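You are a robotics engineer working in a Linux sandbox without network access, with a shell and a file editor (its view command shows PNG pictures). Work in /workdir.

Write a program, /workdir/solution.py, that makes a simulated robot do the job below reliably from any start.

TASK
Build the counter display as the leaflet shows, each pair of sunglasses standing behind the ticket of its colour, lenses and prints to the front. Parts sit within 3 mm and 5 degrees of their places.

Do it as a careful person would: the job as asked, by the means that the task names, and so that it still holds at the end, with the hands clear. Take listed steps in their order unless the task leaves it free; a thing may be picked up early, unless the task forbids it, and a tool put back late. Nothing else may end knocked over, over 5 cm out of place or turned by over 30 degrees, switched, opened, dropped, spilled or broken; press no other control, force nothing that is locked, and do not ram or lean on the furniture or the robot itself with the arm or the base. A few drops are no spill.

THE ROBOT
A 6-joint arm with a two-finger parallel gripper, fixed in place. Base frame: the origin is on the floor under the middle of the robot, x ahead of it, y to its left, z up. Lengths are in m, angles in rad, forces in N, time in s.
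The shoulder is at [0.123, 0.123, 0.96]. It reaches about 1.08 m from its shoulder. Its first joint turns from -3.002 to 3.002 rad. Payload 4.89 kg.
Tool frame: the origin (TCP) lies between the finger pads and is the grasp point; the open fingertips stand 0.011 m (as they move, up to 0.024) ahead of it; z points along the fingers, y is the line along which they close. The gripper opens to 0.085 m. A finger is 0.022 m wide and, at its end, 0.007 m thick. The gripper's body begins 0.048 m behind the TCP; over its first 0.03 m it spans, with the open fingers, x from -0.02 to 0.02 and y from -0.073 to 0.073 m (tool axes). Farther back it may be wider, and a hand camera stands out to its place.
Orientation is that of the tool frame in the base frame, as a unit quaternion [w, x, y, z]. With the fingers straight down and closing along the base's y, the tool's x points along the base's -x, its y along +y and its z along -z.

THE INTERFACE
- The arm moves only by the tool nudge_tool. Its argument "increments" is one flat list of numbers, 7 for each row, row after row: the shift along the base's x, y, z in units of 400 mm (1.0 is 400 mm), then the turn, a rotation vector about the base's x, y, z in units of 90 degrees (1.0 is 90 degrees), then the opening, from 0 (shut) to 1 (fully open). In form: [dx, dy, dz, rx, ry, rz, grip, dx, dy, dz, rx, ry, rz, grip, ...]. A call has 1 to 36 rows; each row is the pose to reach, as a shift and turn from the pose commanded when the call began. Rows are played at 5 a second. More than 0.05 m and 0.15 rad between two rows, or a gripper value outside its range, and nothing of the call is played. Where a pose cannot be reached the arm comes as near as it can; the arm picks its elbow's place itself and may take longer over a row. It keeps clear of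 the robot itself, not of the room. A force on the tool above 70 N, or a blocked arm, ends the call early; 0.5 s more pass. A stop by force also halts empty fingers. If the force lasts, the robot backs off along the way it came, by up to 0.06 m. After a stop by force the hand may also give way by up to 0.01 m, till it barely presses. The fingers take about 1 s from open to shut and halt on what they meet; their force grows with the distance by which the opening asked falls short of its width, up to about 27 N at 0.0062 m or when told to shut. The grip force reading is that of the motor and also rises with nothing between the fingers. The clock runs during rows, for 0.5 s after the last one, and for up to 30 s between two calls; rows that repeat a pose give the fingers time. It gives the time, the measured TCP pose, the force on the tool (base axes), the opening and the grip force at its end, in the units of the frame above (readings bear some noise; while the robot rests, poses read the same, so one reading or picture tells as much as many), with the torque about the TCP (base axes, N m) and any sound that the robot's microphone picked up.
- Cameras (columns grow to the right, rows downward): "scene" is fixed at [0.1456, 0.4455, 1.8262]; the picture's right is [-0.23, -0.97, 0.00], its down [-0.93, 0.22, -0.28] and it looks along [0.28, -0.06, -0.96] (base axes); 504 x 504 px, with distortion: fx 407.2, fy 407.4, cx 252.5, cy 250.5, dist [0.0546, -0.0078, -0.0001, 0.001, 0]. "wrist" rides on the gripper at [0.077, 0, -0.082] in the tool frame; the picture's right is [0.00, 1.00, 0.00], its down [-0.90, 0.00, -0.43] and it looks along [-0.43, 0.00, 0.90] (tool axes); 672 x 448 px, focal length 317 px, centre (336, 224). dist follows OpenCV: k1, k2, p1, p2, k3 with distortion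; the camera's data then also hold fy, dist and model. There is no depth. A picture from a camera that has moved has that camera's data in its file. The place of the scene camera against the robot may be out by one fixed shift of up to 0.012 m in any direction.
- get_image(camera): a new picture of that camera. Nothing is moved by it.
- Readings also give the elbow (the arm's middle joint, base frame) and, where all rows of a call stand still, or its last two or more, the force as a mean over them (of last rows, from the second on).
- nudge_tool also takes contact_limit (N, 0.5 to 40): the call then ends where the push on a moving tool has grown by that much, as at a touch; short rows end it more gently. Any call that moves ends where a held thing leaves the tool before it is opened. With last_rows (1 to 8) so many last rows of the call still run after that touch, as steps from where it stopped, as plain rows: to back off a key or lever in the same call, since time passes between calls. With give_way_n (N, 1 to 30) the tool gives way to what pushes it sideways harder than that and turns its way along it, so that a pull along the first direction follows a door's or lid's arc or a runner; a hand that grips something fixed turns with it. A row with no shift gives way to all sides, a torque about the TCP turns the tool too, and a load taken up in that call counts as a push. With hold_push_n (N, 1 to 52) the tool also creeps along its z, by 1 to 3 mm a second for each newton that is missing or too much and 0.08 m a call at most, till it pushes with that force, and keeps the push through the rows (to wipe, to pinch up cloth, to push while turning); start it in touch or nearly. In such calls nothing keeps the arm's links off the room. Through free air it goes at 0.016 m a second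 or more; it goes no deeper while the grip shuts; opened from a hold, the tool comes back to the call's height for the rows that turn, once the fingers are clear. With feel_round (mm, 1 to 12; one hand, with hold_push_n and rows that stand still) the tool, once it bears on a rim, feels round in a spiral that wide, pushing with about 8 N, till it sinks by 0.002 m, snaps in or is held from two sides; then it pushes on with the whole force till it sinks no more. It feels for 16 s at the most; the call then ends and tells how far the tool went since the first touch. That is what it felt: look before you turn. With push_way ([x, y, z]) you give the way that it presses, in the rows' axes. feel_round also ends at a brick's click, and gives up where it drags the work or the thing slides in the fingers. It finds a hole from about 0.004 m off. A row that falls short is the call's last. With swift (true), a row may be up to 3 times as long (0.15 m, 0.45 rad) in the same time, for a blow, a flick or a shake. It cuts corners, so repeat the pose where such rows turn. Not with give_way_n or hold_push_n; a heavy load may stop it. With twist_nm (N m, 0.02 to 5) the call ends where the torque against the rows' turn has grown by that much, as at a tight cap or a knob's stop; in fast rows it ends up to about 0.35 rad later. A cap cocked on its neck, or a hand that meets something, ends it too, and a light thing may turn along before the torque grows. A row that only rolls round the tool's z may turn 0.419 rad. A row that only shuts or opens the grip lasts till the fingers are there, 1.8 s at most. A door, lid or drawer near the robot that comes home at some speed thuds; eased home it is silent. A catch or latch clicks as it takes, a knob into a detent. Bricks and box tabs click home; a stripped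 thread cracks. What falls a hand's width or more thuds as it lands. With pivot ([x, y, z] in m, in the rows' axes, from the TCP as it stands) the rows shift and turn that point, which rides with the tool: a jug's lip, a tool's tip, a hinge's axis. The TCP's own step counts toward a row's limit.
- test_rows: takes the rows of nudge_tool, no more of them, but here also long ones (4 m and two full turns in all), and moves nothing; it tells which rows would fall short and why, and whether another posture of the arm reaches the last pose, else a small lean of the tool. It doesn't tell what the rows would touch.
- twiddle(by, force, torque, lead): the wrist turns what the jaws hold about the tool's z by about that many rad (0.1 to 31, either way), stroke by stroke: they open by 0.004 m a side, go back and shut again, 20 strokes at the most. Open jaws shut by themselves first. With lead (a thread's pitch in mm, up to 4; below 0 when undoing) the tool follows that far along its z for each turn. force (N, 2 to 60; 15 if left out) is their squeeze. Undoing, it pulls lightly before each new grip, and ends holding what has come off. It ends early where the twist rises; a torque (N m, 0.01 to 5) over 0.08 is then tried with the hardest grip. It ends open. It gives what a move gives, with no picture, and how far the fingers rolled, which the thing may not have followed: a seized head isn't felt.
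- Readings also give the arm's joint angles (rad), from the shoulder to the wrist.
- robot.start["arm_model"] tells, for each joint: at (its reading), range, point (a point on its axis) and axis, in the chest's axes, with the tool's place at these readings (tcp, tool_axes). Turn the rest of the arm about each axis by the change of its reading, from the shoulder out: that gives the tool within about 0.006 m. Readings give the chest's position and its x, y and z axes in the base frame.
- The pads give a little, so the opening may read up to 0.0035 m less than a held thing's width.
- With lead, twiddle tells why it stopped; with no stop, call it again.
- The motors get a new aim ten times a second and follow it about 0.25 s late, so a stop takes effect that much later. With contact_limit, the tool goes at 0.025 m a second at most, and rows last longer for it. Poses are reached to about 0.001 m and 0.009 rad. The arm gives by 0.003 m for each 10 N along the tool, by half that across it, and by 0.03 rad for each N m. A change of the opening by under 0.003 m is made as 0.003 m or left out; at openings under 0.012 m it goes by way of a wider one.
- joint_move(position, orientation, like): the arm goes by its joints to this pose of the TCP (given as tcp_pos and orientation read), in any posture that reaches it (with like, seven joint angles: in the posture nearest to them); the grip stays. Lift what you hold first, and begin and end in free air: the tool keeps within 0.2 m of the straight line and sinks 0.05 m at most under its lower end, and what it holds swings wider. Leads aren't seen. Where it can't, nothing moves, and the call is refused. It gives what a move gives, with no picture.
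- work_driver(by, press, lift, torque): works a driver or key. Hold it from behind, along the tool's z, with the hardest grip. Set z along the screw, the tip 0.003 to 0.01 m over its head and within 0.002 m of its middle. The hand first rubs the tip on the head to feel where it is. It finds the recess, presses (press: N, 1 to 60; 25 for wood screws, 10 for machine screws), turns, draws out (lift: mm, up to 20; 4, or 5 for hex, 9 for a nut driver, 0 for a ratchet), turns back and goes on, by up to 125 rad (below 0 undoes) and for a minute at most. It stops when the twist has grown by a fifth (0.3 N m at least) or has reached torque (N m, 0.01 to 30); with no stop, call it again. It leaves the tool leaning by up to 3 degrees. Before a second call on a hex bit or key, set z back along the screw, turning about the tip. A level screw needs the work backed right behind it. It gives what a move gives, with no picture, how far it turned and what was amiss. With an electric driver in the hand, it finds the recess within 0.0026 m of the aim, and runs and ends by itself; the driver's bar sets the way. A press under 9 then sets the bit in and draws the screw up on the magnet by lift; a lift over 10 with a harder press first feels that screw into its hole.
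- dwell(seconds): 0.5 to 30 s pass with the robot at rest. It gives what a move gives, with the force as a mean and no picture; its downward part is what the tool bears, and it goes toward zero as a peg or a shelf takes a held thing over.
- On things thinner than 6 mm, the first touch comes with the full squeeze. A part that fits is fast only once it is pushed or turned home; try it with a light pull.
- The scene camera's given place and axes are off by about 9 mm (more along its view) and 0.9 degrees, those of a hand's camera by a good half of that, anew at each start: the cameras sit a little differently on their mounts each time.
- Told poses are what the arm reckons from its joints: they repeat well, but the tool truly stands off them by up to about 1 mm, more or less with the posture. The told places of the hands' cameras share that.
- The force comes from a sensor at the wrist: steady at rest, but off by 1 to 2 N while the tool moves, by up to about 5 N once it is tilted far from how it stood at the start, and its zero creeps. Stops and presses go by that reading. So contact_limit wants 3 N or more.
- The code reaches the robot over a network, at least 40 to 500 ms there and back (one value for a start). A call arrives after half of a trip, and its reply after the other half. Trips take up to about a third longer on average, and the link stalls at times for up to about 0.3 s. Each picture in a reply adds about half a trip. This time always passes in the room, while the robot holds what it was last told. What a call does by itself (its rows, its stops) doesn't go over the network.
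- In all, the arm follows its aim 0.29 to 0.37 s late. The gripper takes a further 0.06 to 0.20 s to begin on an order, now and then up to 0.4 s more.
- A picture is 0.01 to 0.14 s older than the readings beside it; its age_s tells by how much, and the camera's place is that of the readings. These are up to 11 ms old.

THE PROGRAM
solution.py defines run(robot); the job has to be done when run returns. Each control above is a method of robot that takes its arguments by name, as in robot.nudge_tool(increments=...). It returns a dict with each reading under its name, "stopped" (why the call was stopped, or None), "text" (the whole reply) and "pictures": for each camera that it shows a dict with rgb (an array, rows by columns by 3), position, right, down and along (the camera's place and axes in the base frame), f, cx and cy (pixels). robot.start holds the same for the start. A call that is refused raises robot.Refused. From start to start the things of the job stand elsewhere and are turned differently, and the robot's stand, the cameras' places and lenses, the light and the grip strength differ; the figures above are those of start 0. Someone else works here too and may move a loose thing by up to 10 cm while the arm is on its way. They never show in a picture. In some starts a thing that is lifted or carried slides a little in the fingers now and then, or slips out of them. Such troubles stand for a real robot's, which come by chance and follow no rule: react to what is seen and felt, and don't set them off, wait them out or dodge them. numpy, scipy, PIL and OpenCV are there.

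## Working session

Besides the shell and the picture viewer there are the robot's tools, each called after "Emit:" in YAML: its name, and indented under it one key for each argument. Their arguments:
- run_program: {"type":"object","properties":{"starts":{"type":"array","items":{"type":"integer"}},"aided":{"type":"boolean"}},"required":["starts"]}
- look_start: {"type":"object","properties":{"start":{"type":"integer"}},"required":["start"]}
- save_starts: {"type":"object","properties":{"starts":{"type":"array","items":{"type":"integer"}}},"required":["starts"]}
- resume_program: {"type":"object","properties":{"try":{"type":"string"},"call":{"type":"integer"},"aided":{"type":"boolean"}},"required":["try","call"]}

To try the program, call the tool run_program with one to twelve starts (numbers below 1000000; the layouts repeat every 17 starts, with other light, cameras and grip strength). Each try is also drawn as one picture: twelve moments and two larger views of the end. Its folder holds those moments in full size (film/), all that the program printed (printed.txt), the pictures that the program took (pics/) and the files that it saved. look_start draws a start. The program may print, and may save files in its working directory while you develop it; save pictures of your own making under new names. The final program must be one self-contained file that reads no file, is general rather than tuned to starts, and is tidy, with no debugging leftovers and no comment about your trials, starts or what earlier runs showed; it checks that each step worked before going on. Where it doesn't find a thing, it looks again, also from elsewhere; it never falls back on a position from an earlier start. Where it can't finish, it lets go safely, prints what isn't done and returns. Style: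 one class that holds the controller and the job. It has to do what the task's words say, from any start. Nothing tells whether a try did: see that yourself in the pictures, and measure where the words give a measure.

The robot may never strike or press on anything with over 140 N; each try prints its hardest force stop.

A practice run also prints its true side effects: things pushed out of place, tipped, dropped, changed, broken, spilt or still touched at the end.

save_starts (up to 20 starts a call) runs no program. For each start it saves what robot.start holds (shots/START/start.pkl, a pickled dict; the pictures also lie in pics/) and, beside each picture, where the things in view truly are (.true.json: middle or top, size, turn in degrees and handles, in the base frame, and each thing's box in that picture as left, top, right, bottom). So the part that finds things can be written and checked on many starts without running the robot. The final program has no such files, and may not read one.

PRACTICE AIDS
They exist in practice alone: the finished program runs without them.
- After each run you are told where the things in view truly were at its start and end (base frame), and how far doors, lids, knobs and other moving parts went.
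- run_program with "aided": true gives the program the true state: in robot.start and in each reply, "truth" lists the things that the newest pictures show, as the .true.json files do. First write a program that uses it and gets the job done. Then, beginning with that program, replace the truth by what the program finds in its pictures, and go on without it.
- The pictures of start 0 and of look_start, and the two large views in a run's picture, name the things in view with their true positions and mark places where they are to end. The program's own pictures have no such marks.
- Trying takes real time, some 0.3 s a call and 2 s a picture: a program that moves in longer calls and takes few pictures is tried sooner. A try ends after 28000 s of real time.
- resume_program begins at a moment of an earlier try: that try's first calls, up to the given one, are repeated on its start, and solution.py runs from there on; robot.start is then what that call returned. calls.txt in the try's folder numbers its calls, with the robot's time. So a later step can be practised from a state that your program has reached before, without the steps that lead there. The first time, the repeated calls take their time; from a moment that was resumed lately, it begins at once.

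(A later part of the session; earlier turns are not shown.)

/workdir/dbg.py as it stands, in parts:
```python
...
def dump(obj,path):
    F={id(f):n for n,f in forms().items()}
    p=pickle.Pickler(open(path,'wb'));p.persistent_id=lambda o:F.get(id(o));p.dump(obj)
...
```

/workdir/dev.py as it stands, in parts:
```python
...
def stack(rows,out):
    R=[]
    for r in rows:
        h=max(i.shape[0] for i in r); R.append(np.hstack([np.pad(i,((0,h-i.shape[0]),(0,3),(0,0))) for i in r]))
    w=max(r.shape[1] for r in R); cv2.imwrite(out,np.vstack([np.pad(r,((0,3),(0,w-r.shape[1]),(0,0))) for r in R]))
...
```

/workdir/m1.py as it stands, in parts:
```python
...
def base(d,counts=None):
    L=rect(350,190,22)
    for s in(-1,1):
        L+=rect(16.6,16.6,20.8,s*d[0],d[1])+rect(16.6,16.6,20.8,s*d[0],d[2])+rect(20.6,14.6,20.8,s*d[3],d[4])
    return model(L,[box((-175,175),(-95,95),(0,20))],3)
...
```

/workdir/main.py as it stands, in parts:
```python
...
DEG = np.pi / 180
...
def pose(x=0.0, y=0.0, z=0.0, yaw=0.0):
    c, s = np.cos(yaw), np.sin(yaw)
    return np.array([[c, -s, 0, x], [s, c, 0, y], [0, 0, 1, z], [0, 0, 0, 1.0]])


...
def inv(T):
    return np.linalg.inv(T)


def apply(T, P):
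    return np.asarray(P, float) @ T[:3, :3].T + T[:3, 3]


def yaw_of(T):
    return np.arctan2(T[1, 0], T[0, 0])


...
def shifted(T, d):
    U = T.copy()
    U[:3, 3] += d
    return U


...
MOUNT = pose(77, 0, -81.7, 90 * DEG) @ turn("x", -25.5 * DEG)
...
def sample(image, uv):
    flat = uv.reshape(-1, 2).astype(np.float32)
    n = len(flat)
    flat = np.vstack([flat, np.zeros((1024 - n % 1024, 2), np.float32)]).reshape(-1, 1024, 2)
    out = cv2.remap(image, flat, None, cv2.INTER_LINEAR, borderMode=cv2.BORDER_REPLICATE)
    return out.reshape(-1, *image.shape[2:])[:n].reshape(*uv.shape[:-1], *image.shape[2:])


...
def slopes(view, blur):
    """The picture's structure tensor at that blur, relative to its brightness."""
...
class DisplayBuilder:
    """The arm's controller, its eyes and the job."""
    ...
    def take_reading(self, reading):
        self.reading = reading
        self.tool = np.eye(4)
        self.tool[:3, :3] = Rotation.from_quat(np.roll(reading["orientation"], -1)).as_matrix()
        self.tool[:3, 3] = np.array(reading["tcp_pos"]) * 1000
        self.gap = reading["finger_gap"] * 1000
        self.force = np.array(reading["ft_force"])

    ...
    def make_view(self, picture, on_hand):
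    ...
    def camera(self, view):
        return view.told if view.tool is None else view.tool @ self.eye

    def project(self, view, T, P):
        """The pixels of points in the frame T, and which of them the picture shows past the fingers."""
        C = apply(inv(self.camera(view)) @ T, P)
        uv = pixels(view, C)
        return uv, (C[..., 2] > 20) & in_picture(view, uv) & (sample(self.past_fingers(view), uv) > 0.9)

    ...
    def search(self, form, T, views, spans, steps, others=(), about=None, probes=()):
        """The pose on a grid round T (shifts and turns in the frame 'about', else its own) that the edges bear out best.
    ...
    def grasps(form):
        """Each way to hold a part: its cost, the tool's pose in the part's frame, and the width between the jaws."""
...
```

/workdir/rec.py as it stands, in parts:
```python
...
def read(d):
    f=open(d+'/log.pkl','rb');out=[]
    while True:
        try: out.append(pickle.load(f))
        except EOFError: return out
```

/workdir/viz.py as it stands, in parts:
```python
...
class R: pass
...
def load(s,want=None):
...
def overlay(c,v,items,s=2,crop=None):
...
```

```bash
cd /workdir && cat > f1.py <<'EOF'
import json,cv2,numpy as np,dbg,main
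from main import *
from viz import overlay
from dev import stack
np.set_printoptions(suppress=True,precision=2,linewidth=200)
def ctl(state):
    c=DisplayBuilder.__new__(DisplayBuilder);vars(c).update(dbg.load(state));return c
def pic(c,path,gap):
    p=json.load(open(path+'_wrist.json'));p['rgb']=cv2.imread(path+'_wrist.png')[...,::-1]
    c.gap=gap;told=np.eye(4);told[:3,:3]=Rotation.from_matrix(np.array([p[k] for k in('right','down','along')]).T).as_matrix();told[:3,3]=np.array(p['position'])*1000
    c.tool=told@inv(MOUNT);h=c.held;c.held=None;v=c.make_view(p,True);c.held=h;v.n=int(path[-3:]);return v
if __name__=='__main__':
    c=ctl('runs/051_start109/state106.pkl');B=c.base.T
    print(B[:3,3],yaw_of(B)/DEG)
    for path in('runs/048_start109/pics/123','runs/049_start109/pics/128','runs/050_start109/pics/130'):
        v=pic(c,path,4);T=inv(B)@v.tool;print(T[:3,3],T[:3,1],T[:3,2])
    import rec
    L=rec.read('runs/051_start109')
    for n in range(92,103):
        r=L[n][2]
        if 'tcp_pos' in r:
            c.take_reading(r);T=inv(B)@c.tool;print(n,T[:3,3],T[:3,1]*100,T[:3,2],r['ft_force'],r['torque'])
    print((inv(c.grip)))
EOF
python3 f1.py
```

```text
[564.72 520.05 739.21] -43.65391438981524
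[ -4.59  53.52 310.84] [-0. -1. -0.] [ 0.27  0.   -0.96]
[ -5.3   75.39 306.54] [-0. -1. -0.] [ 0.27  0.   -0.96]
[ -5.61  75.12 217.73] [ 0. -1. -0.] [ 0.27  0.   -0.96]
93 [ -3.7   52.38 311.39] [  -0.4  -100.      0.27] [ 0.27 -0.   -0.96] [0.4, -0.7, -0.5] [0.12, 0.08, 0.03]
95 [ -4.72  75.04 311.39] [  -0.54 -100.     -0.58] [ 0.28  0.   -0.96] [-0.3, -1.0, -0.9] [0.13, -0.02, 0.02]
96 [ -4.75  73.63 306.99] [   0.35 -100.     -0.53] [ 0.28  0.01 -0.96] [-0.6, -0.8, -0.4] [0.15, -0.03, 0.03]
97 [ -4.44  74.89 307.09] [  -0.56 -100.     -0.47] [ 0.28  0.   -0.96] [-0.1, -0.6, 0.1] [0.14, 0.03, 0.03]
98 [ -4.68  73.98 306.69] [  -0.56 -100.     -0.47] [ 0.28  0.   -0.96] [0.4, -0.7, -0.4] [0.11, 0.08, -0.01]
99 [ -3.59  75.15 306.99] [  -0.56 -100.     -0.47] [ 0.28  0.   -0.96] [0.4, -0.7, -0.2] [0.13, 0.09, 0.0]
100 [ -4.34  73.33 207.59] [ -0.47 -99.99  -1.09] [ 0.28  0.01 -0.96] [0.0, -0.9, -0.3] [0.1, 0.11, 0.04]
101 [ -4.2   73.33 153.69] [ -0.47 -99.99  -1.09] [ 0.28  0.01 -0.96] [-0.8, -0.8, 0.5] [0.06, -0.05, 0.08]
102 [ -4.2   73.33 153.79] [ -0.47 -99.99  -1.09] [ 0.28  0.01 -0.96] [-0.3, -0.3, 0.4] [0.07, -0.03, 0.03]
[[  0.96  -0.     0.28  -4.02]
 [ -0.01  -1.     0.01  -0.04]
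 [  0.28  -0.01  -0.96 131.14]
 [  0.     0.     0.     1.  ]]
```

```bash
cd /workdir && cat > f2.py <<'EOF'
from f1 import *
c=ctl('runs/051_start109/state106.pkl');B=c.base.T
ims=[]
for path in('runs/048_start109/pics/114','runs/048_start109/pics/123','runs/049_start109/pics/128','runs/050_start109/pics/130'):
    v=pic(c,path,6)
    M=v.tool@inv(c.grasps(MIRROR)[0][1]*0+np.array([[.961,0,.276,-4],[0,-1,0,0],[.276,0,-.961,131.1],[0,0,0,1]]))
    it=[(MIRROR,M,[])]+[(UPRIGHT,B@pose(x,74,6),[]) for x in(-75,75)]*(path[-3:]!='114')
    im=overlay(c,v,it,3)[::-1,::-1]
    ims.append(np.ascontiguousarray(im[150:,850:1170]))
    ims.append(np.ascontiguousarray(overlay(c,v,[],3)[::-1,::-1][150:,850:1170]))
stack([ims[2:]],'v/a.png')
EOF
python3 f2.py && echo ok
```

```text
ok
```

View /workdir/v/a.png

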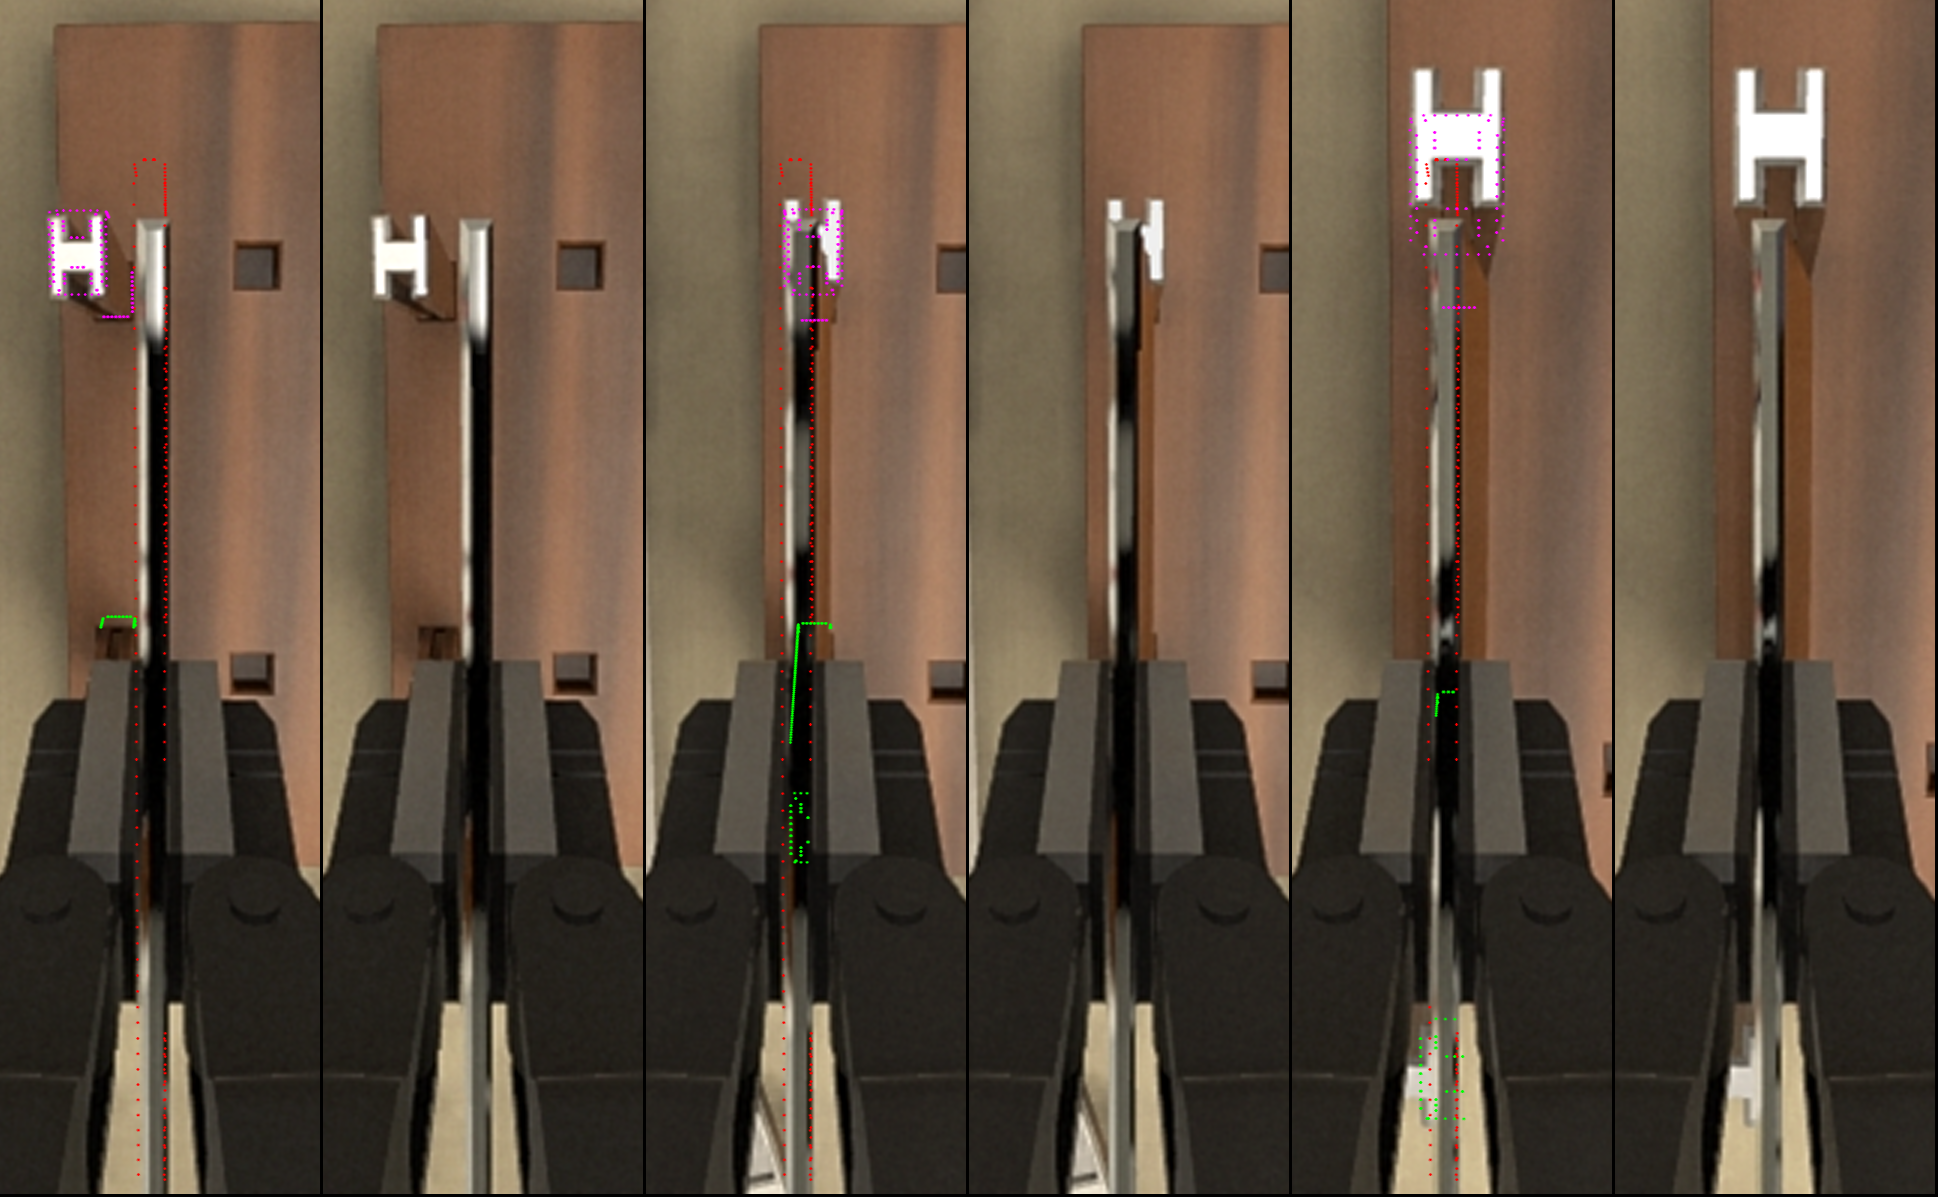

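```bash
cd /workdir && cat > f2.py <<'EOF'
from f1 import *
import glob
ims=[]
for r,ns in(('048',(107,110,114,117,120,123)),('051',None)):
    fs=sorted(glob.glob('runs/%s_start109/pics/*wrist.png'%r))
    if ns: fs=[f for f in fs if int(f[-13:-10]) in ns]
    else: fs=fs[-8:-2]
    row=[]
    for f in fs:
        im=cv2.resize(cv2.imread(f)[60:260,280:400],None,fx=2.5,fy=2.5,interpolation=cv2.INTER_CUBIC);cv2.putText(im,f[-13:-10],(3,14),0,.5,(0,255,255))
        for y in range(0,500,50): cv2.line(im,(0,y),(12,y),(0,255,255))
        row.append(im)
    ims.append(row)
stack(ims,'v/a.png')
EOF
python3 f2.py && echo ok
```

```text
ok
```

View /workdir/v/a.png

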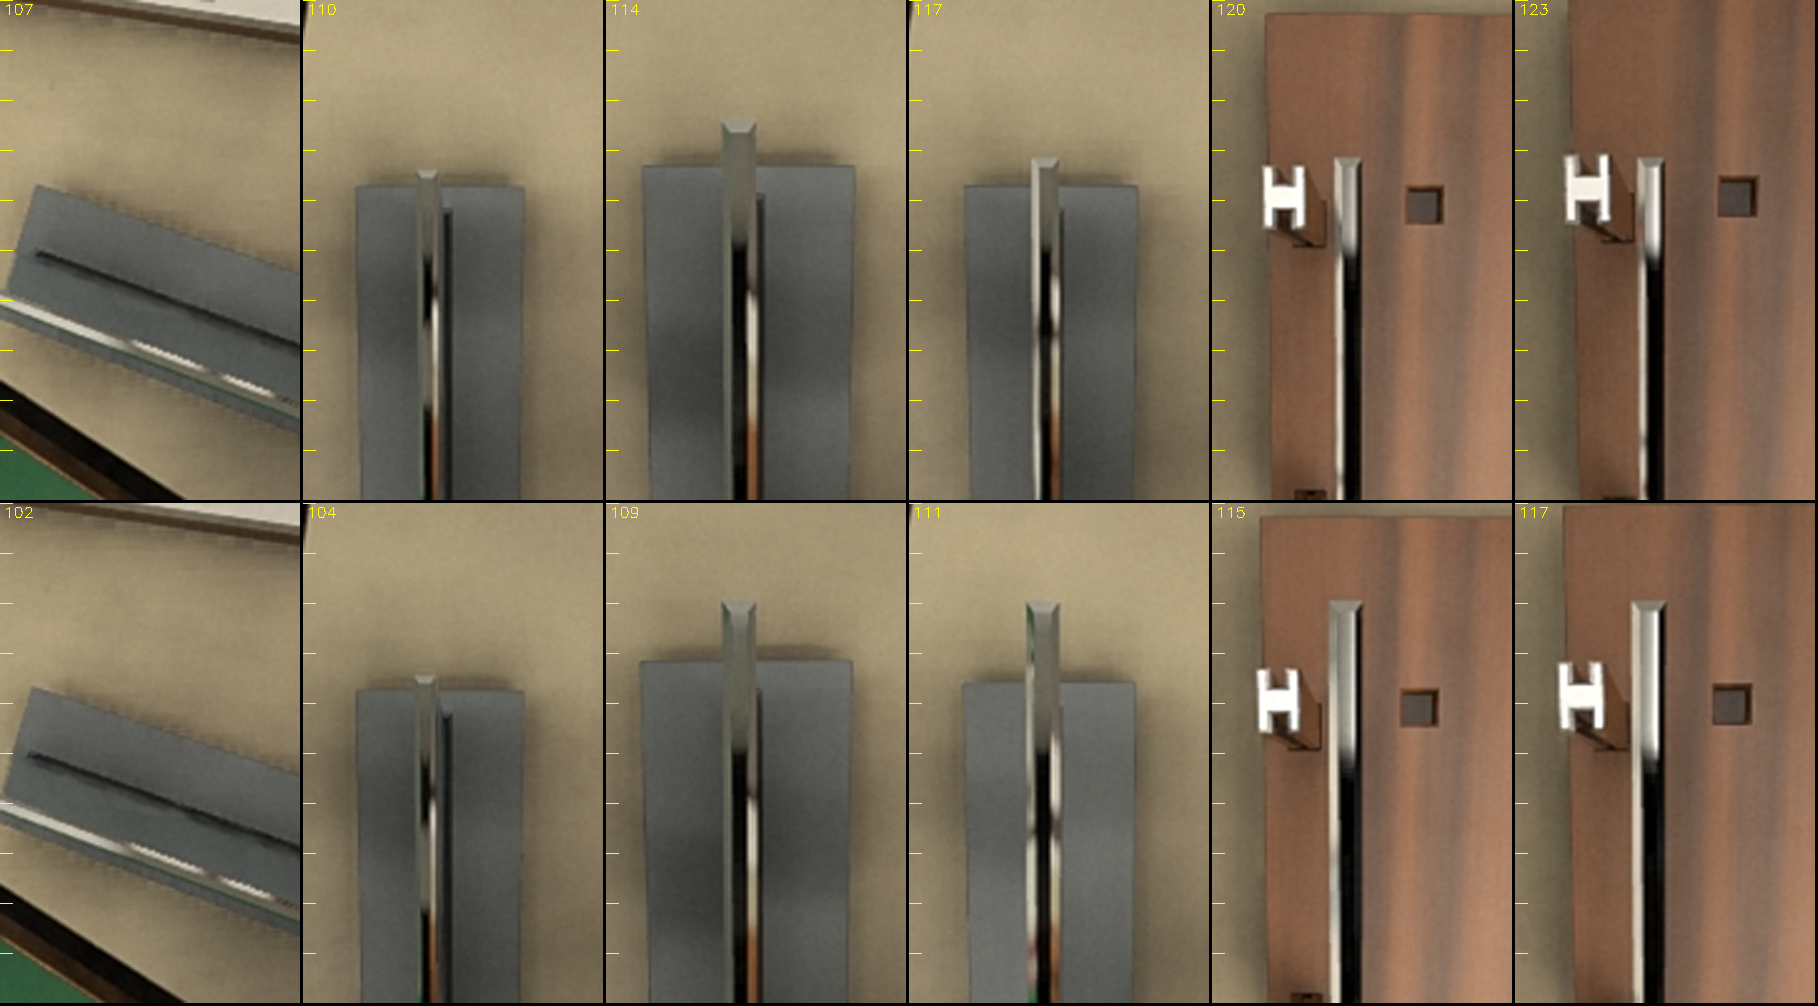

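```bash
cd /workdir && rm -f resume.txt; grep -n "DBG.fit" part*.py; grep -n "MIRROR" part*.py | cut -c1-170; cat rec.py; ls -d runs/*/log.pkl | wc -l; du -sh runs; df -h . | tail -1
```

```text
part2.py:393:        log and DBG.fit(self, form, result, views, others)
part3.py:573:        DBG.fit(self, form, seen, [view], ())
part1.py:212:MIRROR = shape("mirror", cuboid(140, 3, 138) + rim(140, 3, 138)[1::2] * 5 + rim(140, 3, 0)[1::2] * 3,
part1.py:226:         TICKET_RACK: [(pose(x, 0, 5), (TICKET,)) for x in (-90, -30, 30, 90)], STAND: [(pose(z=6), (MIRROR,))]}
part3.py:101:            if wanted and vacant and (seen.good > 0.35 or part.form is MIRROR):
part3.py:120:                  *((GLASSES, colour, 1) for colour in COLOURS), (UPRIGHT, None, 2), (TALL_POST, None, 2), (MIRROR, None, 1),
part3.py:188:        mirror = seat(2, MIRROR, uprights, pose(0, 74, 22), 150, 22)
part3.py:244:                found = self.convincing(part.form, seen) or part.form is MIRROR
part3.py:263:                heights = [] if part.form is MIRROR else range(0, int(depth) + 1, 4)
part3.py:460:            if form is not MIRROR:
part3.py:514:        if slide > 3 or part.form is MIRROR:
part3.py:548:            if form is not MIRROR:
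part3.py:561:        if form is not MIRROR:
part3.py:617:        for below in (s for s in seat.on if s.form is not MIRROR):
part3.py:644:        floor, limit, done = {GLASSES: (2, 3, 3.3), MIRROR: (-6, 3, 30)}.get(form, (-6, 8, 0.35 * depth + 0.5))
part3.py:645:        for offset in [(0, 0)] if form is GLASSES else np.multiply(offsets, (1.5 if form is MIRROR else 1, 1)):
part3.py:661:                self.move(raised(self.tool, floor - left), 3.0 if form is MIRROR else 1.0, contact_limit=limit + 3)
part3.py:748:        if seen.count < (200 if part.form is MIRROR else 100):
part3.py:750:        if part.colour or seen.good < 0.55 and part.form is not MIRROR:
part3.py:989:        if grasp is None and part.form is not MIRROR:
part3.py:992:        if grasp is None and part.form is MIRROR:
import pickle,sys
class Rec:
    def __init__(s,robot): s._r=robot; s.start=robot.start; s.Refused=robot.Refused; s.f=open('log.pkl','wb'); pickle.dump(('start',{},robot.start),s.f); s.n=0
    def __getattr__(s,name):
        def call(**kw):
            r=getattr(s._r,name)(**kw); s.n+=1; pickle.dump((name,kw,r),s.f); s.f.flush(); return r
        return call
def read(d):
    f=open(d+'/log.pkl','rb');out=[]
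    while True:
        try: out.append(pickle.load(f))
        except EOFError: return out
123
22G	runs
/dev/vda        252G   24G   58G  30% /
```

```bash
cd /workdir && cat > f3.py <<'EOF'
import glob,pickle,re,numpy as np,rec
from main import *
from viz import R
out=[]
for d in sorted(glob.glob('runs/*')):
    try: txt=open(d+'/dbg.txt').read()
    except Exception: continue
    m=re.search(r'#(\d+) ===== mirror.*?(?=#\d+ ===== (?!mirror)|\Z)',txt,re.S)
    if not m or int(d[5:8])<24: continue
    seg=m.group(0);lo=int(m.group(1));hi=max(int(x) for x in re.findall(r'#(\d+) ',seg))
    F=[];f=open(d+'/fits.pkl','rb')
    try:
        while True:
            x=pickle.load(f)
            if x['form']=='mirror' and lo<=x['n']<=hi: F.append(x)
    except EOFError: pass
    L=rec.read(d);r=R();r.start=L[0][2];c=DisplayBuilder.__new__(DisplayBuilder);c.held=None;P={}
    for n,(name,kw,res) in enumerate(L):
        if name=='get_image':
            fs=[x for x in F if x['n']==n]
            if fs:
                p=res['pictures']['wrist'];kind='pregrasp' if f'#{n} pregrasp' in seg else 'anchor' if f'#{n} anchor' in seg else 'placed' if f'#{n} placed' in seg else 'held' if c.gap<6 else 'other'
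                P[n]=dict(n=n,pic=p,gap=c.gap,tool=c.tool.copy(),fits=fs,kind=kind)
        elif 'tcp_pos' in res: c.take_reading(res)
    out.append(dict(d=d,P=P,seg=seg))
    print(d[5:],''.join(p['kind'][0] for p in P.values()),re.findall(r'insert [\[(].*?[\])] (\S+)',seg),flush=True)
pickle.dump(out,open('mset.pkl','wb'))
EOF
python3 f3.py 2>&1 | tr '\n' ';' | cut -c1-6000; ls -la mset.pkl
```

```text
031_start68 opahhhhhhhhp ['149.9', '149.9', '1.87'];031_start69 opahhhp ['0.90'];031_start70 opahhhp ['-1.14'];036_start72 opahhhp ['0.39'];036_start73 opahhhp ['2.66'];036_start74 opahhhp ['1.79'];036_start75 opahhhp ['7.65'];036_start76 opahhhp ['-0.20'];036_start77 opahhhp ['1.71'];038_start78 opahhhp ['-0.93'];038_start79 opahhhp ['0.63'];038_start80 opahhhp ['-0.22'];039_start81 opahhhp ['-0.20'];039_start82 opahhhp ['-0.02'];039_start83 opahhhp ['0.07'];039_start84 opopopopopopopop [];039_start85 opahhhp ['0.14'];039_start86 opahhhp ['-0.92'];039_start87 opahhhp ['1.08'];039_start88 opahhhp ['-0.56'];044_start89 opahhhp ['0.78'];044_start90 opahhhp ['-0.32'];044_start91 opahhhp ['3.83'];044_start92 opahhhp ['0.63'];044_start93 opahhhhhhhhhhhhhhhhhhhhhhhhhhhhp ['150.8', '150.3', '150.4', '150.5', '150.6', '150.7', '151.0', '150.4', '149.8', '150.7', '150.2', '150.4', '150.7', '150.4', '150.0', '151.0', '5.22'];044_start94 opahhhp ['-0.85'];044_start95 opahhhp ['0.73'];044_start96 opahhhp ['-0.35'];044_start97 opahhhp ['-0.71'];044_start98 opahhhp ['-0.05'];047_start100 opahhhp ['-0.41'];047_start101 opahhhp ['-0.29'];047_start102 opahhhp ['0.46'];047_start103 opahhhp ['-0.41'];047_start104 opahhhp ['-0.42'];047_start105 opahhhp ['-0.47'];047_start106 opahhhp ['0.33'];047_start107 opahhhp ['-0.14'];047_start108 opahhhp ['-0.28'];047_start99 opahhhp ['5.61'];051_start109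 opahhhp ['-0.17'];
-rw-r--r-- 1 agent agent 295096427 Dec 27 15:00 mset.pkl
```

```bash
cd /workdir && cat > f4.py <<'EOF'
import pickle,sys,numpy as np,cv2
from main import *
from viz import overlay
from dev import stack
np.set_printoptions(suppress=True,precision=2,linewidth=200)
S=pickle.load(open('mset.pkl','rb'))
def mk(p):
    c=DisplayBuilder.__new__(DisplayBuilder);c.held=None;c.gap=p['gap']+2*(p['gap']<6);c.tool=p['tool'].copy();c.eye=p['fits'][-1]['eye']
    v=c.make_view(p['pic'],True);v.n=p['n'];return c,v
def corner(self,view,T,way,steps):
    end=np.sign(apply(inv(T),self.camera(view)[:3,3])[0])
    sides=[(end*(70+d),y,137.3) for d in np.r_[-8:-0.9:1,1:8.1:1] for y in(-1.5,1.5)]
    P=np.array(sides+[(end*69.8,y,137.3) for y in(-0.8,0,0.8)])
    n=len(sides);weights=np.r_[np.repeat([2/n,-2/n],n//2),[1/6]*3]
    D=np.repeat(np.eye(3)[:2],(n,3),axis=0)
    out=[]
    for s in steps:
        best=[]
        for y in(-0.6,-0.3,0,0.3,0.6):
            U=shifted(T,way*s)@pose(0,y)
            uv,ok=self.project(view,U,P);al=self.project(view,U,P+D)[0]-uv;al/=np.linalg.norm(al,axis=1)[:,None]
            St=sample(slopes(view,1.0),uv);across=np.maximum((St*np.c_[al[:,1]**2,-2*al[:,0]*al[:,1],al[:,0]**2]).sum(-1),0)
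            st=np.sqrt(np.maximum(2*across-St[:,0]-St[:,2],0));best.append((st/(st+0.08))@weights*ok.all())
        out.append(max(best))
    return np.array(out)
if __name__=='__main__':
  for r in S:
    line=r['d'][5:];A=None
    for p in list(r['P'].values())[:9]:
        if p['kind'] not in('pregrasp','anchor','held'): continue
        c,v=mk(p);T=p['fits'][-1]['T']
        if p['kind']=='held':
            T=v.tool@A;steps=np.arange(-4,28,0.5);sc=corner(c,v,T,np.array([0,0,-1.]),steps)
        else:
            steps=np.arange(-6,6.1,0.25);e=np.sign(apply(inv(T),c.camera(v)[:3,3])[0]);sc=corner(c,v,T,T[:3,0]*e,steps)
            if p['kind']=='anchor': A=inv(v.tool)@shifted(T,T[:3,0]*e*steps[sc.argmax()])
        far=abs(steps-steps[sc.argmax()])>(4 if p['kind']=='held' else 2)
        line+=' %s%5.1f(%2.0f/%2.0f)'%(p['kind'][0],steps[sc.argmax()],100*sc.max(),100*sc[far].max())
    print(line)
EOF
python3 f4.py
```

```text
031_start68 p -1.5(118/95) a -2.0(97/62) h  0.0(101/77) h  1.0(101/89) h -0.5(101/94) h -0.5(100/91) h  0.0(100/93) h  0.0(98/92)
031_start69 p  0.2(91/61) a  0.2(98/85) h  0.5(93/93) h -2.0(109/105) h -2.0(107/101)
031_start70 p  0.8(84/66) a -4.5(37/ 0) h  0.0(24/18) h  0.0(23/17) h  0.0(25/16)
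036_start72 p  5.0(74/60) a  0.0(97/77) h -1.0(108/71) h  0.5(101/61) h  0.5(104/62)
036_start73 p  0.5(79/63) a  0.5(94/66) h  0.0(88/63) h  0.0(76/62) h  0.5(78/62)
036_start74 p  3.2(92/76) a -1.5(94/77) h -1.0(89/72) h -1.5(114/99) h -1.5(113/100)
036_start75 p -0.2(51/44) a  2.0(99/91) h  0.5(72/68) h  1.5(94/85) h  1.5(97/90)
036_start76 p -6.0( 0/-0) a -6.0( 0/-0) h -4.0(-0/-0) h -4.0(-0/-0) h -4.0(-0/-0)
036_start77 p  3.2(89/75) a -1.8(94/72) h -0.5(92/61) h 11.5(92/83) h -0.5(92/91)
038_start78 p -1.2(108/76) a -1.0(95/81) h 19.5(103/97) h  0.5(103/90) h  1.0(105/93)
038_start79 p -1.8(122/75) a -1.2(100/79) h  0.0(104/98) h  2.5(126/121) h  3.0(125/121)
038_start80 p  1.5(102/66) a  1.2(80/57) h  0.0(86/38) h  0.5(56/27) h  1.0(72/36)
039_start81 p -1.8(117/96) a -1.5(116/85) h  0.0(115/111) h  6.0(123/123) h  1.5(125/125)
039_start82 p  0.0(74/49) a -1.5(75/51) h -0.5(81/78) h -2.0(90/70) h -1.0(81/56)
039_start83 p -6.0( 0/ 0) a -6.0(-0/-0) h -4.0(-0/-0) h -4.0(-0/-0) h -4.0(-0/-0)
039_start84 p -6.0(30/ 7) p -1.5(55/40) p  6.0(21/10) p  0.8(20/18)
039_start85 p -1.2(113/87) a -1.2(106/60) h  0.5(118/93) h  0.5(125/101) h  0.5(126/100)
039_start86 p -0.2(84/64) a -1.8(87/84) h 20.0(98/97) h -1.5(105/72) h -1.0(107/70)
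039_start87 p  0.2(86/58) a  0.5(77/54) h  0.0(74/43) h  0.0(71/38) h  0.5(74/35)
039_start88 p -1.0(85/59) a  0.2(101/67) h -0.5(86/47) h -0.5(94/52) h -0.5(109/48)
044_start89 p -1.2(107/57) a -1.5(96/75) h -2.5(101/58) h -1.5(94/58) h -0.5(79/51)
044_start90 p -1.2(92/63) a  0.2(100/70) h  0.5(98/75) h  0.0(101/74) h  0.5(100/87)
044_start91 p  3.5(98/91) a -2.2(94/72) h -3.0(95/81) h -3.0(100/60) h -3.0(100/61)
044_start92 p -2.0(49/36) a -0.2(83/83) h  0.0(83/40) h -3.5(67/30) h -3.5(63/31)
044_start93 p -6.0( 0/ 0) a -6.0( 0/ 0) h -4.0( 0/ 0) h -4.0( 0/ 0) h -4.0( 0/ 0) h -4.0( 0/ 0) h -4.0( 0/ 0) h -4.0( 0/ 0)
044_start94 p -1.8(101/87) a -2.8(105/71) h  0.0(95/57) h -2.0(66/50) h  0.0(73/51)
044_start95 p  2.8(103/92) a -2.8(95/90) h -0.5(105/77) h -1.0(112/92) h -0.5(110/93)
044_start96 p -1.8(112/85) a -1.2(106/68) h -1.0(108/93) h 27.0(104/97) h 25.0(108/103)
044_start97 p  0.2(101/65) a  0.8(92/55) h  0.0(90/44) h  0.5(49/41) h  1.0(76/41)
044_start98 p -1.5(113/88) a -1.2(96/85) h -1.0(100/92) h -2.0(91/75) h -4.0(91/69)
047_start100 p  0.8(65/48) a  0.5(76/66) h -0.5(61/31) h -0.5(116/59) h -0.5(115/56)
047_start101 p  0.0(80/55) a  0.2(93/61) h -2.0(101/94) h -3.5(74/64) h -3.5(98/95)
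047_start102 p -1.5(110/81) a -1.2(115/81) h  1.5(114/104) h  1.5(122/102) h -0.5(121/118)
047_start103 p -2.0(86/73) a -4.0(81/67) h  0.5(84/66) h  0.0(102/88) h  0.0(104/86)
047_start104 p  0.5(71/54) a  0.8(100/72) h -0.5(85/46) h -0.5(92/45) h  0.5(106/50)
047_start105 p  0.5(85/54) a  1.2(100/68) h  0.0(92/58) h  0.0(99/62) h  0.0(108/62)
047_start106 p -1.2(80/66) a  5.8(71/65) h 16.0(71/53) h 26.5(46/45) h 27.0(46/44)
047_start107 p -1.5(84/57) a -0.8(83/62) h  2.5(77/57) h  2.0(99/61) h  1.0(114/75)
047_start108 p  0.2(79/74) a  4.8(86/82) h  8.0(68/64) h -4.0(42/39) h -2.0(41/40)
047_start99 p  2.8(99/87) a -1.8(106/88) h -1.0(107/91) h  7.0(85/73) h  7.0(87/78)
051_start109 p  0.0(54/51) a  2.0(52/32) h  6.5(70/62) h  0.5(96/75) h  1.0(106/97)
```

```bash
cd /workdir && cat > f5.py <<'EOF'
import pickle,re,numpy as np,rec
from f4 import *
for r in S:
    L=rec.read(r['d']);M=St=None;lo=min(r['P'])
    for n,(a,k,res) in enumerate(L[:lo+3]):
        tr=res.get('truth') or [];tr=tr['things'] if isinstance(tr,dict) else tr
        for t in tr:
            if 'mirror' in t['name'] and t['size'][1]<0.01: M=t
            elif t['size'][0]==0.16 and t['size'][1]==0.056: St=t
    out=r['d'][5:]
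    if M:
        C=np.array(M['centre'])*1000
        if St: out+=' in stand %s'%apply(inv(pose(*np.array(St['centre'])*1000,St['yaw']*DEG)),C)[:2]
        for p in list(r['P'].values())[:3]:
            c,v=mk(p);T=p['fits'][-1]['T'];e=np.sign(apply(inv(T),c.camera(v)[:3,3])[0]);steps=np.arange(-6,6.1,0.25);sc=corner(c,v,T,T[:3,0]*e,steps)
            out+=' | %s true %.1f corner %.1f cam %s'%(p['kind'][0],apply(inv(T),C)[0]*e,steps[sc.argmax()],(apply(inv(T),c.camera(v)[:3,3])*(e,1,1)-(70,0,138)).round().astype(int))
    print(out,re.findall(r'grasp \S+ (.*)',r['seg'])[0][:26])
EOF
python3 f5.py
```

```text
031_start68 [-1.86 0.00 111.2] 8.00 25
031_start69 [0.00 0.00 111.4] 0.00 25.
031_start70 [-7.08 0.00 109.3] 32.0 25
036_start72 [0.00 0.00 111.4] 0.00 25.
036_start73 [-5.43 0.00 130.2] 24.0 25
036_start74 [0.00 0.00 131.4] 0.00 25.
036_start75 [-3.68 0.00 130.8] 16.0 25
036_start76 [-8.59 0.00 128.2] 40.0 25
036_start77 [0.00 0.00 111.4] 0.00 25.
038_start78 [-1.86 0.00 111.2] 8.00 25
038_start79 [-1.86 0.00 131.2] 8.00 25
038_start80 [-7.08 0.00 129.3] 32.0 25
039_start81 [-1.86 0.00 131.2] 8.00 25
039_start82 [0.00 0.00 131.4] 0.00 25.
039_start83 [-8.59 0.00 128.2] 40.0 25
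039_start84 [-3.68 0.00 130.8] 16.0 25
039_start85 [-1.86 0.00 111.2] 8.00 25
039_start86 [0.00 0.00 111.4] 0.00 25.
039_start87 [-5.43 0.00 110.2] 24.0 25
039_start88 [-7.08 0.00 129.3] 32.0 25
044_start89 [0.00 0.00 111.4] 0.00 25.
044_start90 [-5.43 0.00 130.2] 24.0 25
044_start91 [0.00 0.00 131.4] 0.00 25.
044_start92 [-3.68 0.00 130.8] 16.0 25
044_start93 [-8.59 0.00 128.2] 40.0 25
044_start94 [0.00 0.00 111.4] 0.00 25.
044_start95 [0.00 0.00 111.4] 0.00 25.
044_start96 [-1.86 0.00 131.2] 8.00 25
044_start97 [-7.08 0.00 129.3] 32.0 25
044_start98 [-1.86 0.00 131.2] 8.00 25
047_start100 [-8.59 0.00 128.2] 40.0 25
047_start101 [0.00 0.00 131.4] 0.00 25.
047_start102 [-1.86 0.00 111.2] 8.00 25
047_start103 [0.00 0.00 111.4] 0.00 25.
047_start104 [-8.59 0.00 128.2] 40.0 25
047_start105 [-7.08 0.00 129.3] 32.0 25
047_start106 [0.00 0.00 111.4] 0.00 25.
047_start107 [-5.43 0.00 130.2] 24.0 25
047_start108 [0.00 0.00 131.4] 0.00 25.
047_start99 [0.00 0.00 131.4] 0.00 25.
051_start109 [-3.68 0.00 130.8] 16.0 25
```

```bash
cd /workdir && python3 - <<'EOF'
import glob,json,numpy as np
from main import *
names=set()
for f in sorted(glob.glob('shots/*/pics/*.true.json')):
    tr=json.load(open(f));tr=tr['things'] if isinstance(tr,dict) else tr
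    names|={t['name'] for t in tr}
    m=[t for t in tr if 'mirror' in t['name'] or 'stand' in t['name']]
    if m: print(f,len(tr),[(t['name'],t['centre'],t['yaw']) for t in m])
print(names)
EOF
```

```text
{'blue ticket', 'yellow ticket', 'short post', 'display cradle', 'blue sunglasses', 'green ticket', 'pink sunglasses', 'display base', 'tall post', 'pink ticket', 'yellow sunglasses'}
```

```bash
cd /workdir && cat > f6.py <<'EOF'
from f4 import *
rows=[];row=[]
for r in S[3:]:
    ps=[p for p in r['P'].values() if p['kind'] in('pregrasp','anchor','held')][:5]
    if len(ps)<5 or ps[1]['kind']!='anchor': continue
    for p in (ps[0],ps[1],ps[4]):
        c,v=mk(p);T=p['fits'][-1]['T'];e=np.sign(apply(inv(T),c.camera(v)[:3,3])[0])
        uv=c.project(v,T,np.array([(70*e,0,137.3)]))[0][0];u,w=np.clip(uv,(15,22),(650,420)).round().astype(int)
        im=cv2.resize(np.ascontiguousarray(v.rgb[w-22:w+28,u-15:u+15,::-1]).astype(np.uint8),None,fx=3.3,fy=3.3,interpolation=cv2.INTER_CUBIC)
        y=int((uv[1]-w+22+.5)*3.3);cv2.line(im,(0,y),(12,y),(0,0,255))
        if p is ps[0]: cv2.putText(im,r['d'][14:],(3,14),0,.5,(0,255,255))
        row.append(im)
    if len(row)==15: rows.append(row);row=[]
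stack(rows+[row]*bool(row),'v/a.png')
EOF
python3 f6.py && echo ok
```

```text
ok
```

View /workdir/v/a.png

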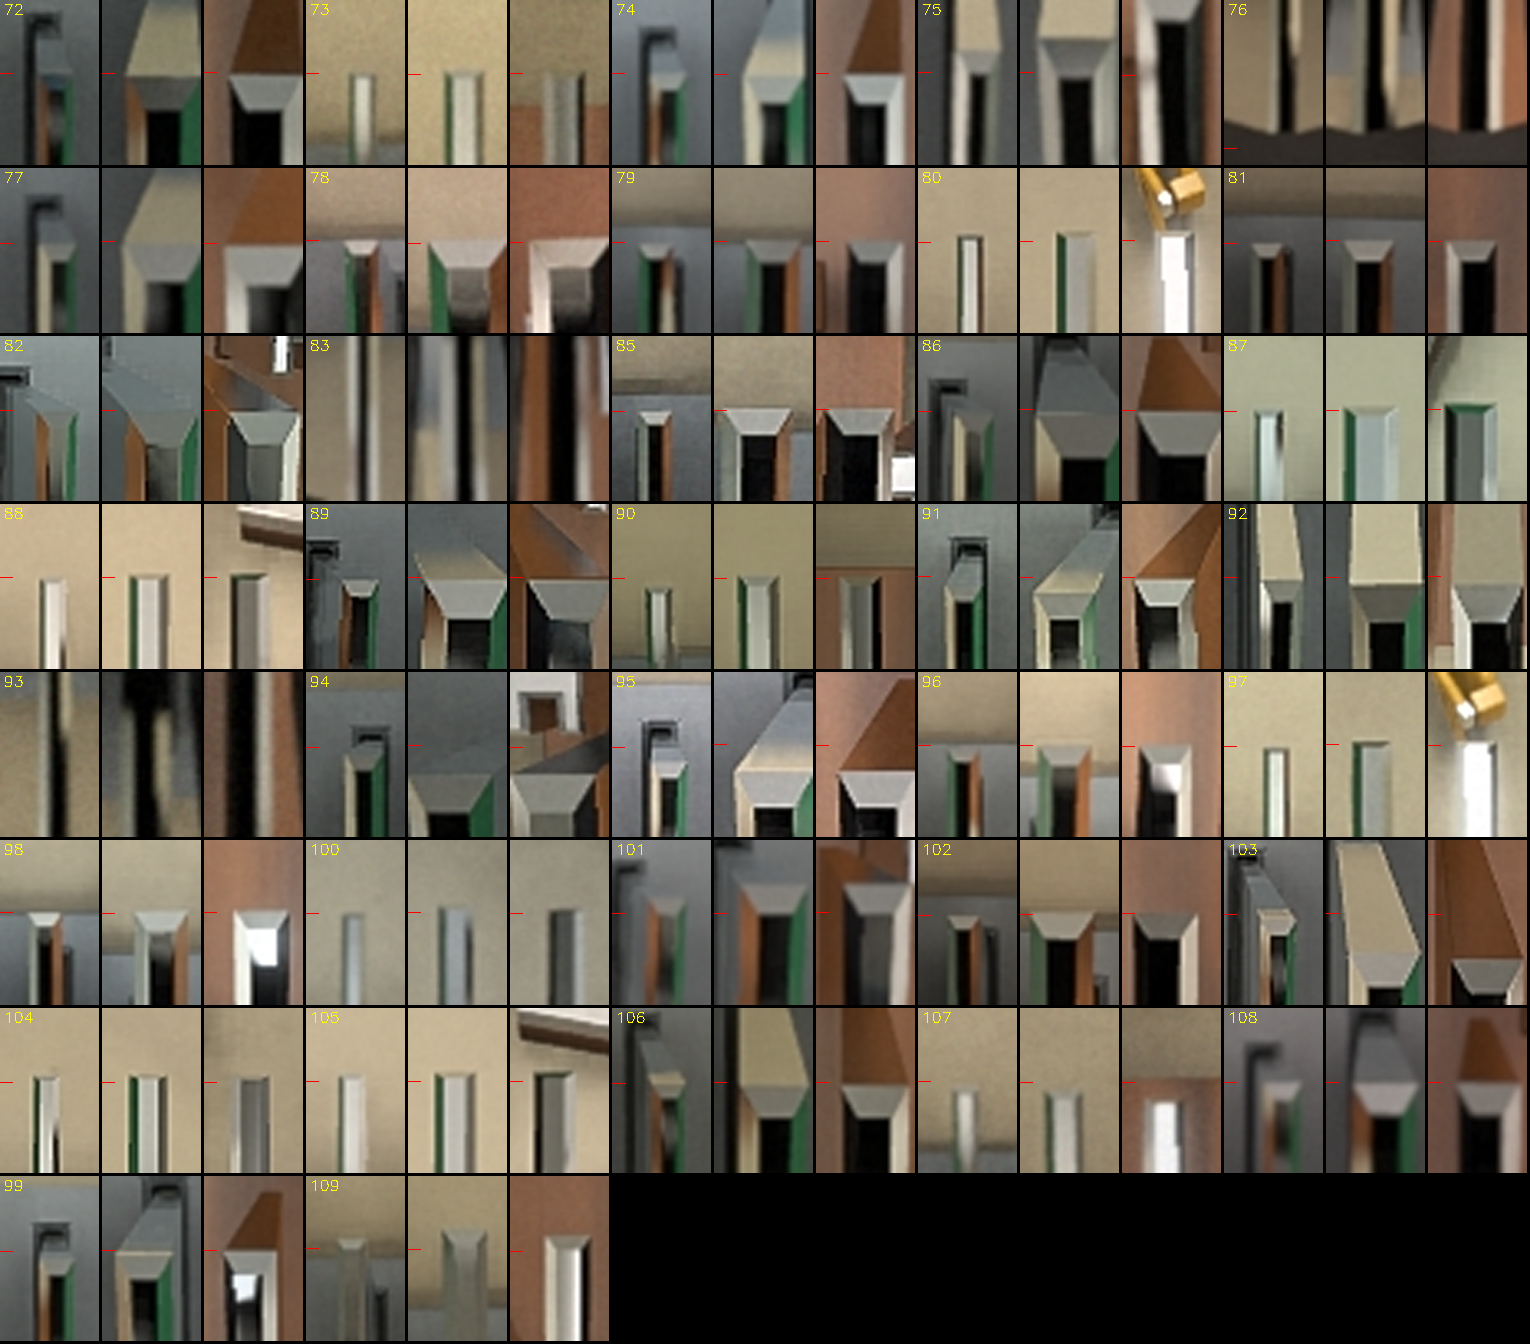

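```bash
cd /workdir && cat > f7.py <<'EOF'
from f4 import *
for r in S[3:]:
    ps=[p for p in r['P'].values() if p['kind'] in('other','pregrasp','anchor')][:3]
    if len(ps)<3 or ps[2]['kind']!='anchor': continue
    f=open(r['d']+'/fits.pkl','rb');St=None
    try:
        while True:
            x=pickle.load(f)
            if x['form']=='mirror stand' and x['n']<=ps[0]['n']: St=x
    except EOFError: pass
    c,v=mk(ps[1]);T=ps[1]['fits'][-1]['T'];e=np.sign(apply(inv(St['T']),c.camera(v)[:3,3])[0])
    c.table=St['T'][2,3];s2=c.fit(STAND,St['T'],[v],(1.5,1.5,0,0,0,0.01))
    print(r['d'][14:],'%.2f'%St['good'],[round(float(apply(inv(St['T'])@p['fits'][-1]['T'],(0,0,138))[0]*e),1) for p in ps],'stand again %.1f %.2f %d'%((inv(St['T'])@s2.T)[0,3]*e,s2.good,s2.count),end=' ;  ' if int(r['d'][14:])%2 else '\n')
EOF
python3 f7.py
```

```text
72 0.89 [-0.1, -1.1, -1.4] stand again -0.9 0.69 206
73 0.84 [1.4, -0.3, -0.8] stand again 0.1 0.48 136 ;  74 0.95 [-0.8, -0.2, -0.1] stand again -0.4 0.82 210
75 0.84 [-2.3, -2.2, -1.6] stand again 0.5 0.70 158 ;  76 0.78 [0.5, 0.6, 1.5] stand again 0.1 0.83 121
77 0.83 [-0.4, 0.0, 0.2] stand again -0.2 0.68 208 ;  78 0.94 [0.1, 0.2, -0.1] stand again -0.2 0.79 174
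79 0.91 [0.5, 0.1, -0.3] stand again -0.6 0.84 179 ;  80 0.97 [-0.3, -1.1, -0.8] stand again 0.0 0.89 129
81 0.81 [-0.0, -0.2, -0.5] stand again -0.6 0.87 177 ;  82 0.96 [-0.1, -0.5, -0.6] stand again -0.6 0.73 192
83 0.72 [-0.0, 0.3, 1.4] stand again -0.5 0.62 143 ;  85 0.87 [0.2, 0.1, 0.1] stand again -0.3 0.81 175 ;  86 0.91 [0.3, -0.0, -0.3] stand again -0.6 0.86 189
87 0.92 [-0.8, -1.3, -1.9] stand again -0.5 0.86 141 ;  88 0.89 [-0.5, 0.0, -0.4] stand again -0.4 0.78 137
89 0.89 [0.0, -0.0, -0.4] stand again 0.1 0.67 190 ;  90 0.96 [0.4, 1.2, -0.3] stand again 0.1 0.89 135
91 0.95 [-0.1, 0.4, 0.4] stand again -0.6 0.88 193 ;  92 0.90 [0.8, 0.9, 1.5] stand again 0.4 0.82 172
93 0.76 [-0.5, 0.7, 1.2] stand again -0.1 0.63 122 ;  94 0.88 [0.0, 0.7, 1.1] stand again -0.1 0.81 185
95 0.94 [0.6, 0.8, 0.4] stand again 0.3 0.91 188 ;  96 0.89 [0.0, 0.3, -0.5] stand again -0.7 0.73 175
97 0.95 [-0.6, -0.1, -0.7] stand again 0.2 0.90 147 ;  98 0.88 [0.1, 0.4, 0.5] stand again -0.5 0.79 175
100 0.23 [47.1, 47.3, 47.4] stand again -0.3 0.18 67
101 0.94 [-0.5, -1.6, -1.6] stand again 0.2 0.65 192 ;  102 0.89 [0.2, -0.2, -0.3] stand again -0.6 0.69 166
103 0.93 [0.1, 1.2, 2.6] stand again 0.1 0.93 211 ;  104 0.83 [-0.2, -1.1, -1.2] stand again 0.1 0.88 137
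105 0.78 [-0.5, -1.6, -1.5] stand again -0.1 0.66 126 ;  106 0.87 [0.1, -0.2, -0.2] stand again -0.6 0.69 207
107 0.86 [-0.1, 0.7, 0.6] stand again -0.1 0.71 135 ;  108 0.85 [-0.3, -0.4, -0.4] stand again -0.1 0.73 190
99 0.96 [-0.0, 0.9, 0.4] stand again 0.5 0.81 188 ;  109 0.93 [-0.6, -1.2, -1.7] stand again 0.2 0.94 154 ;  
```

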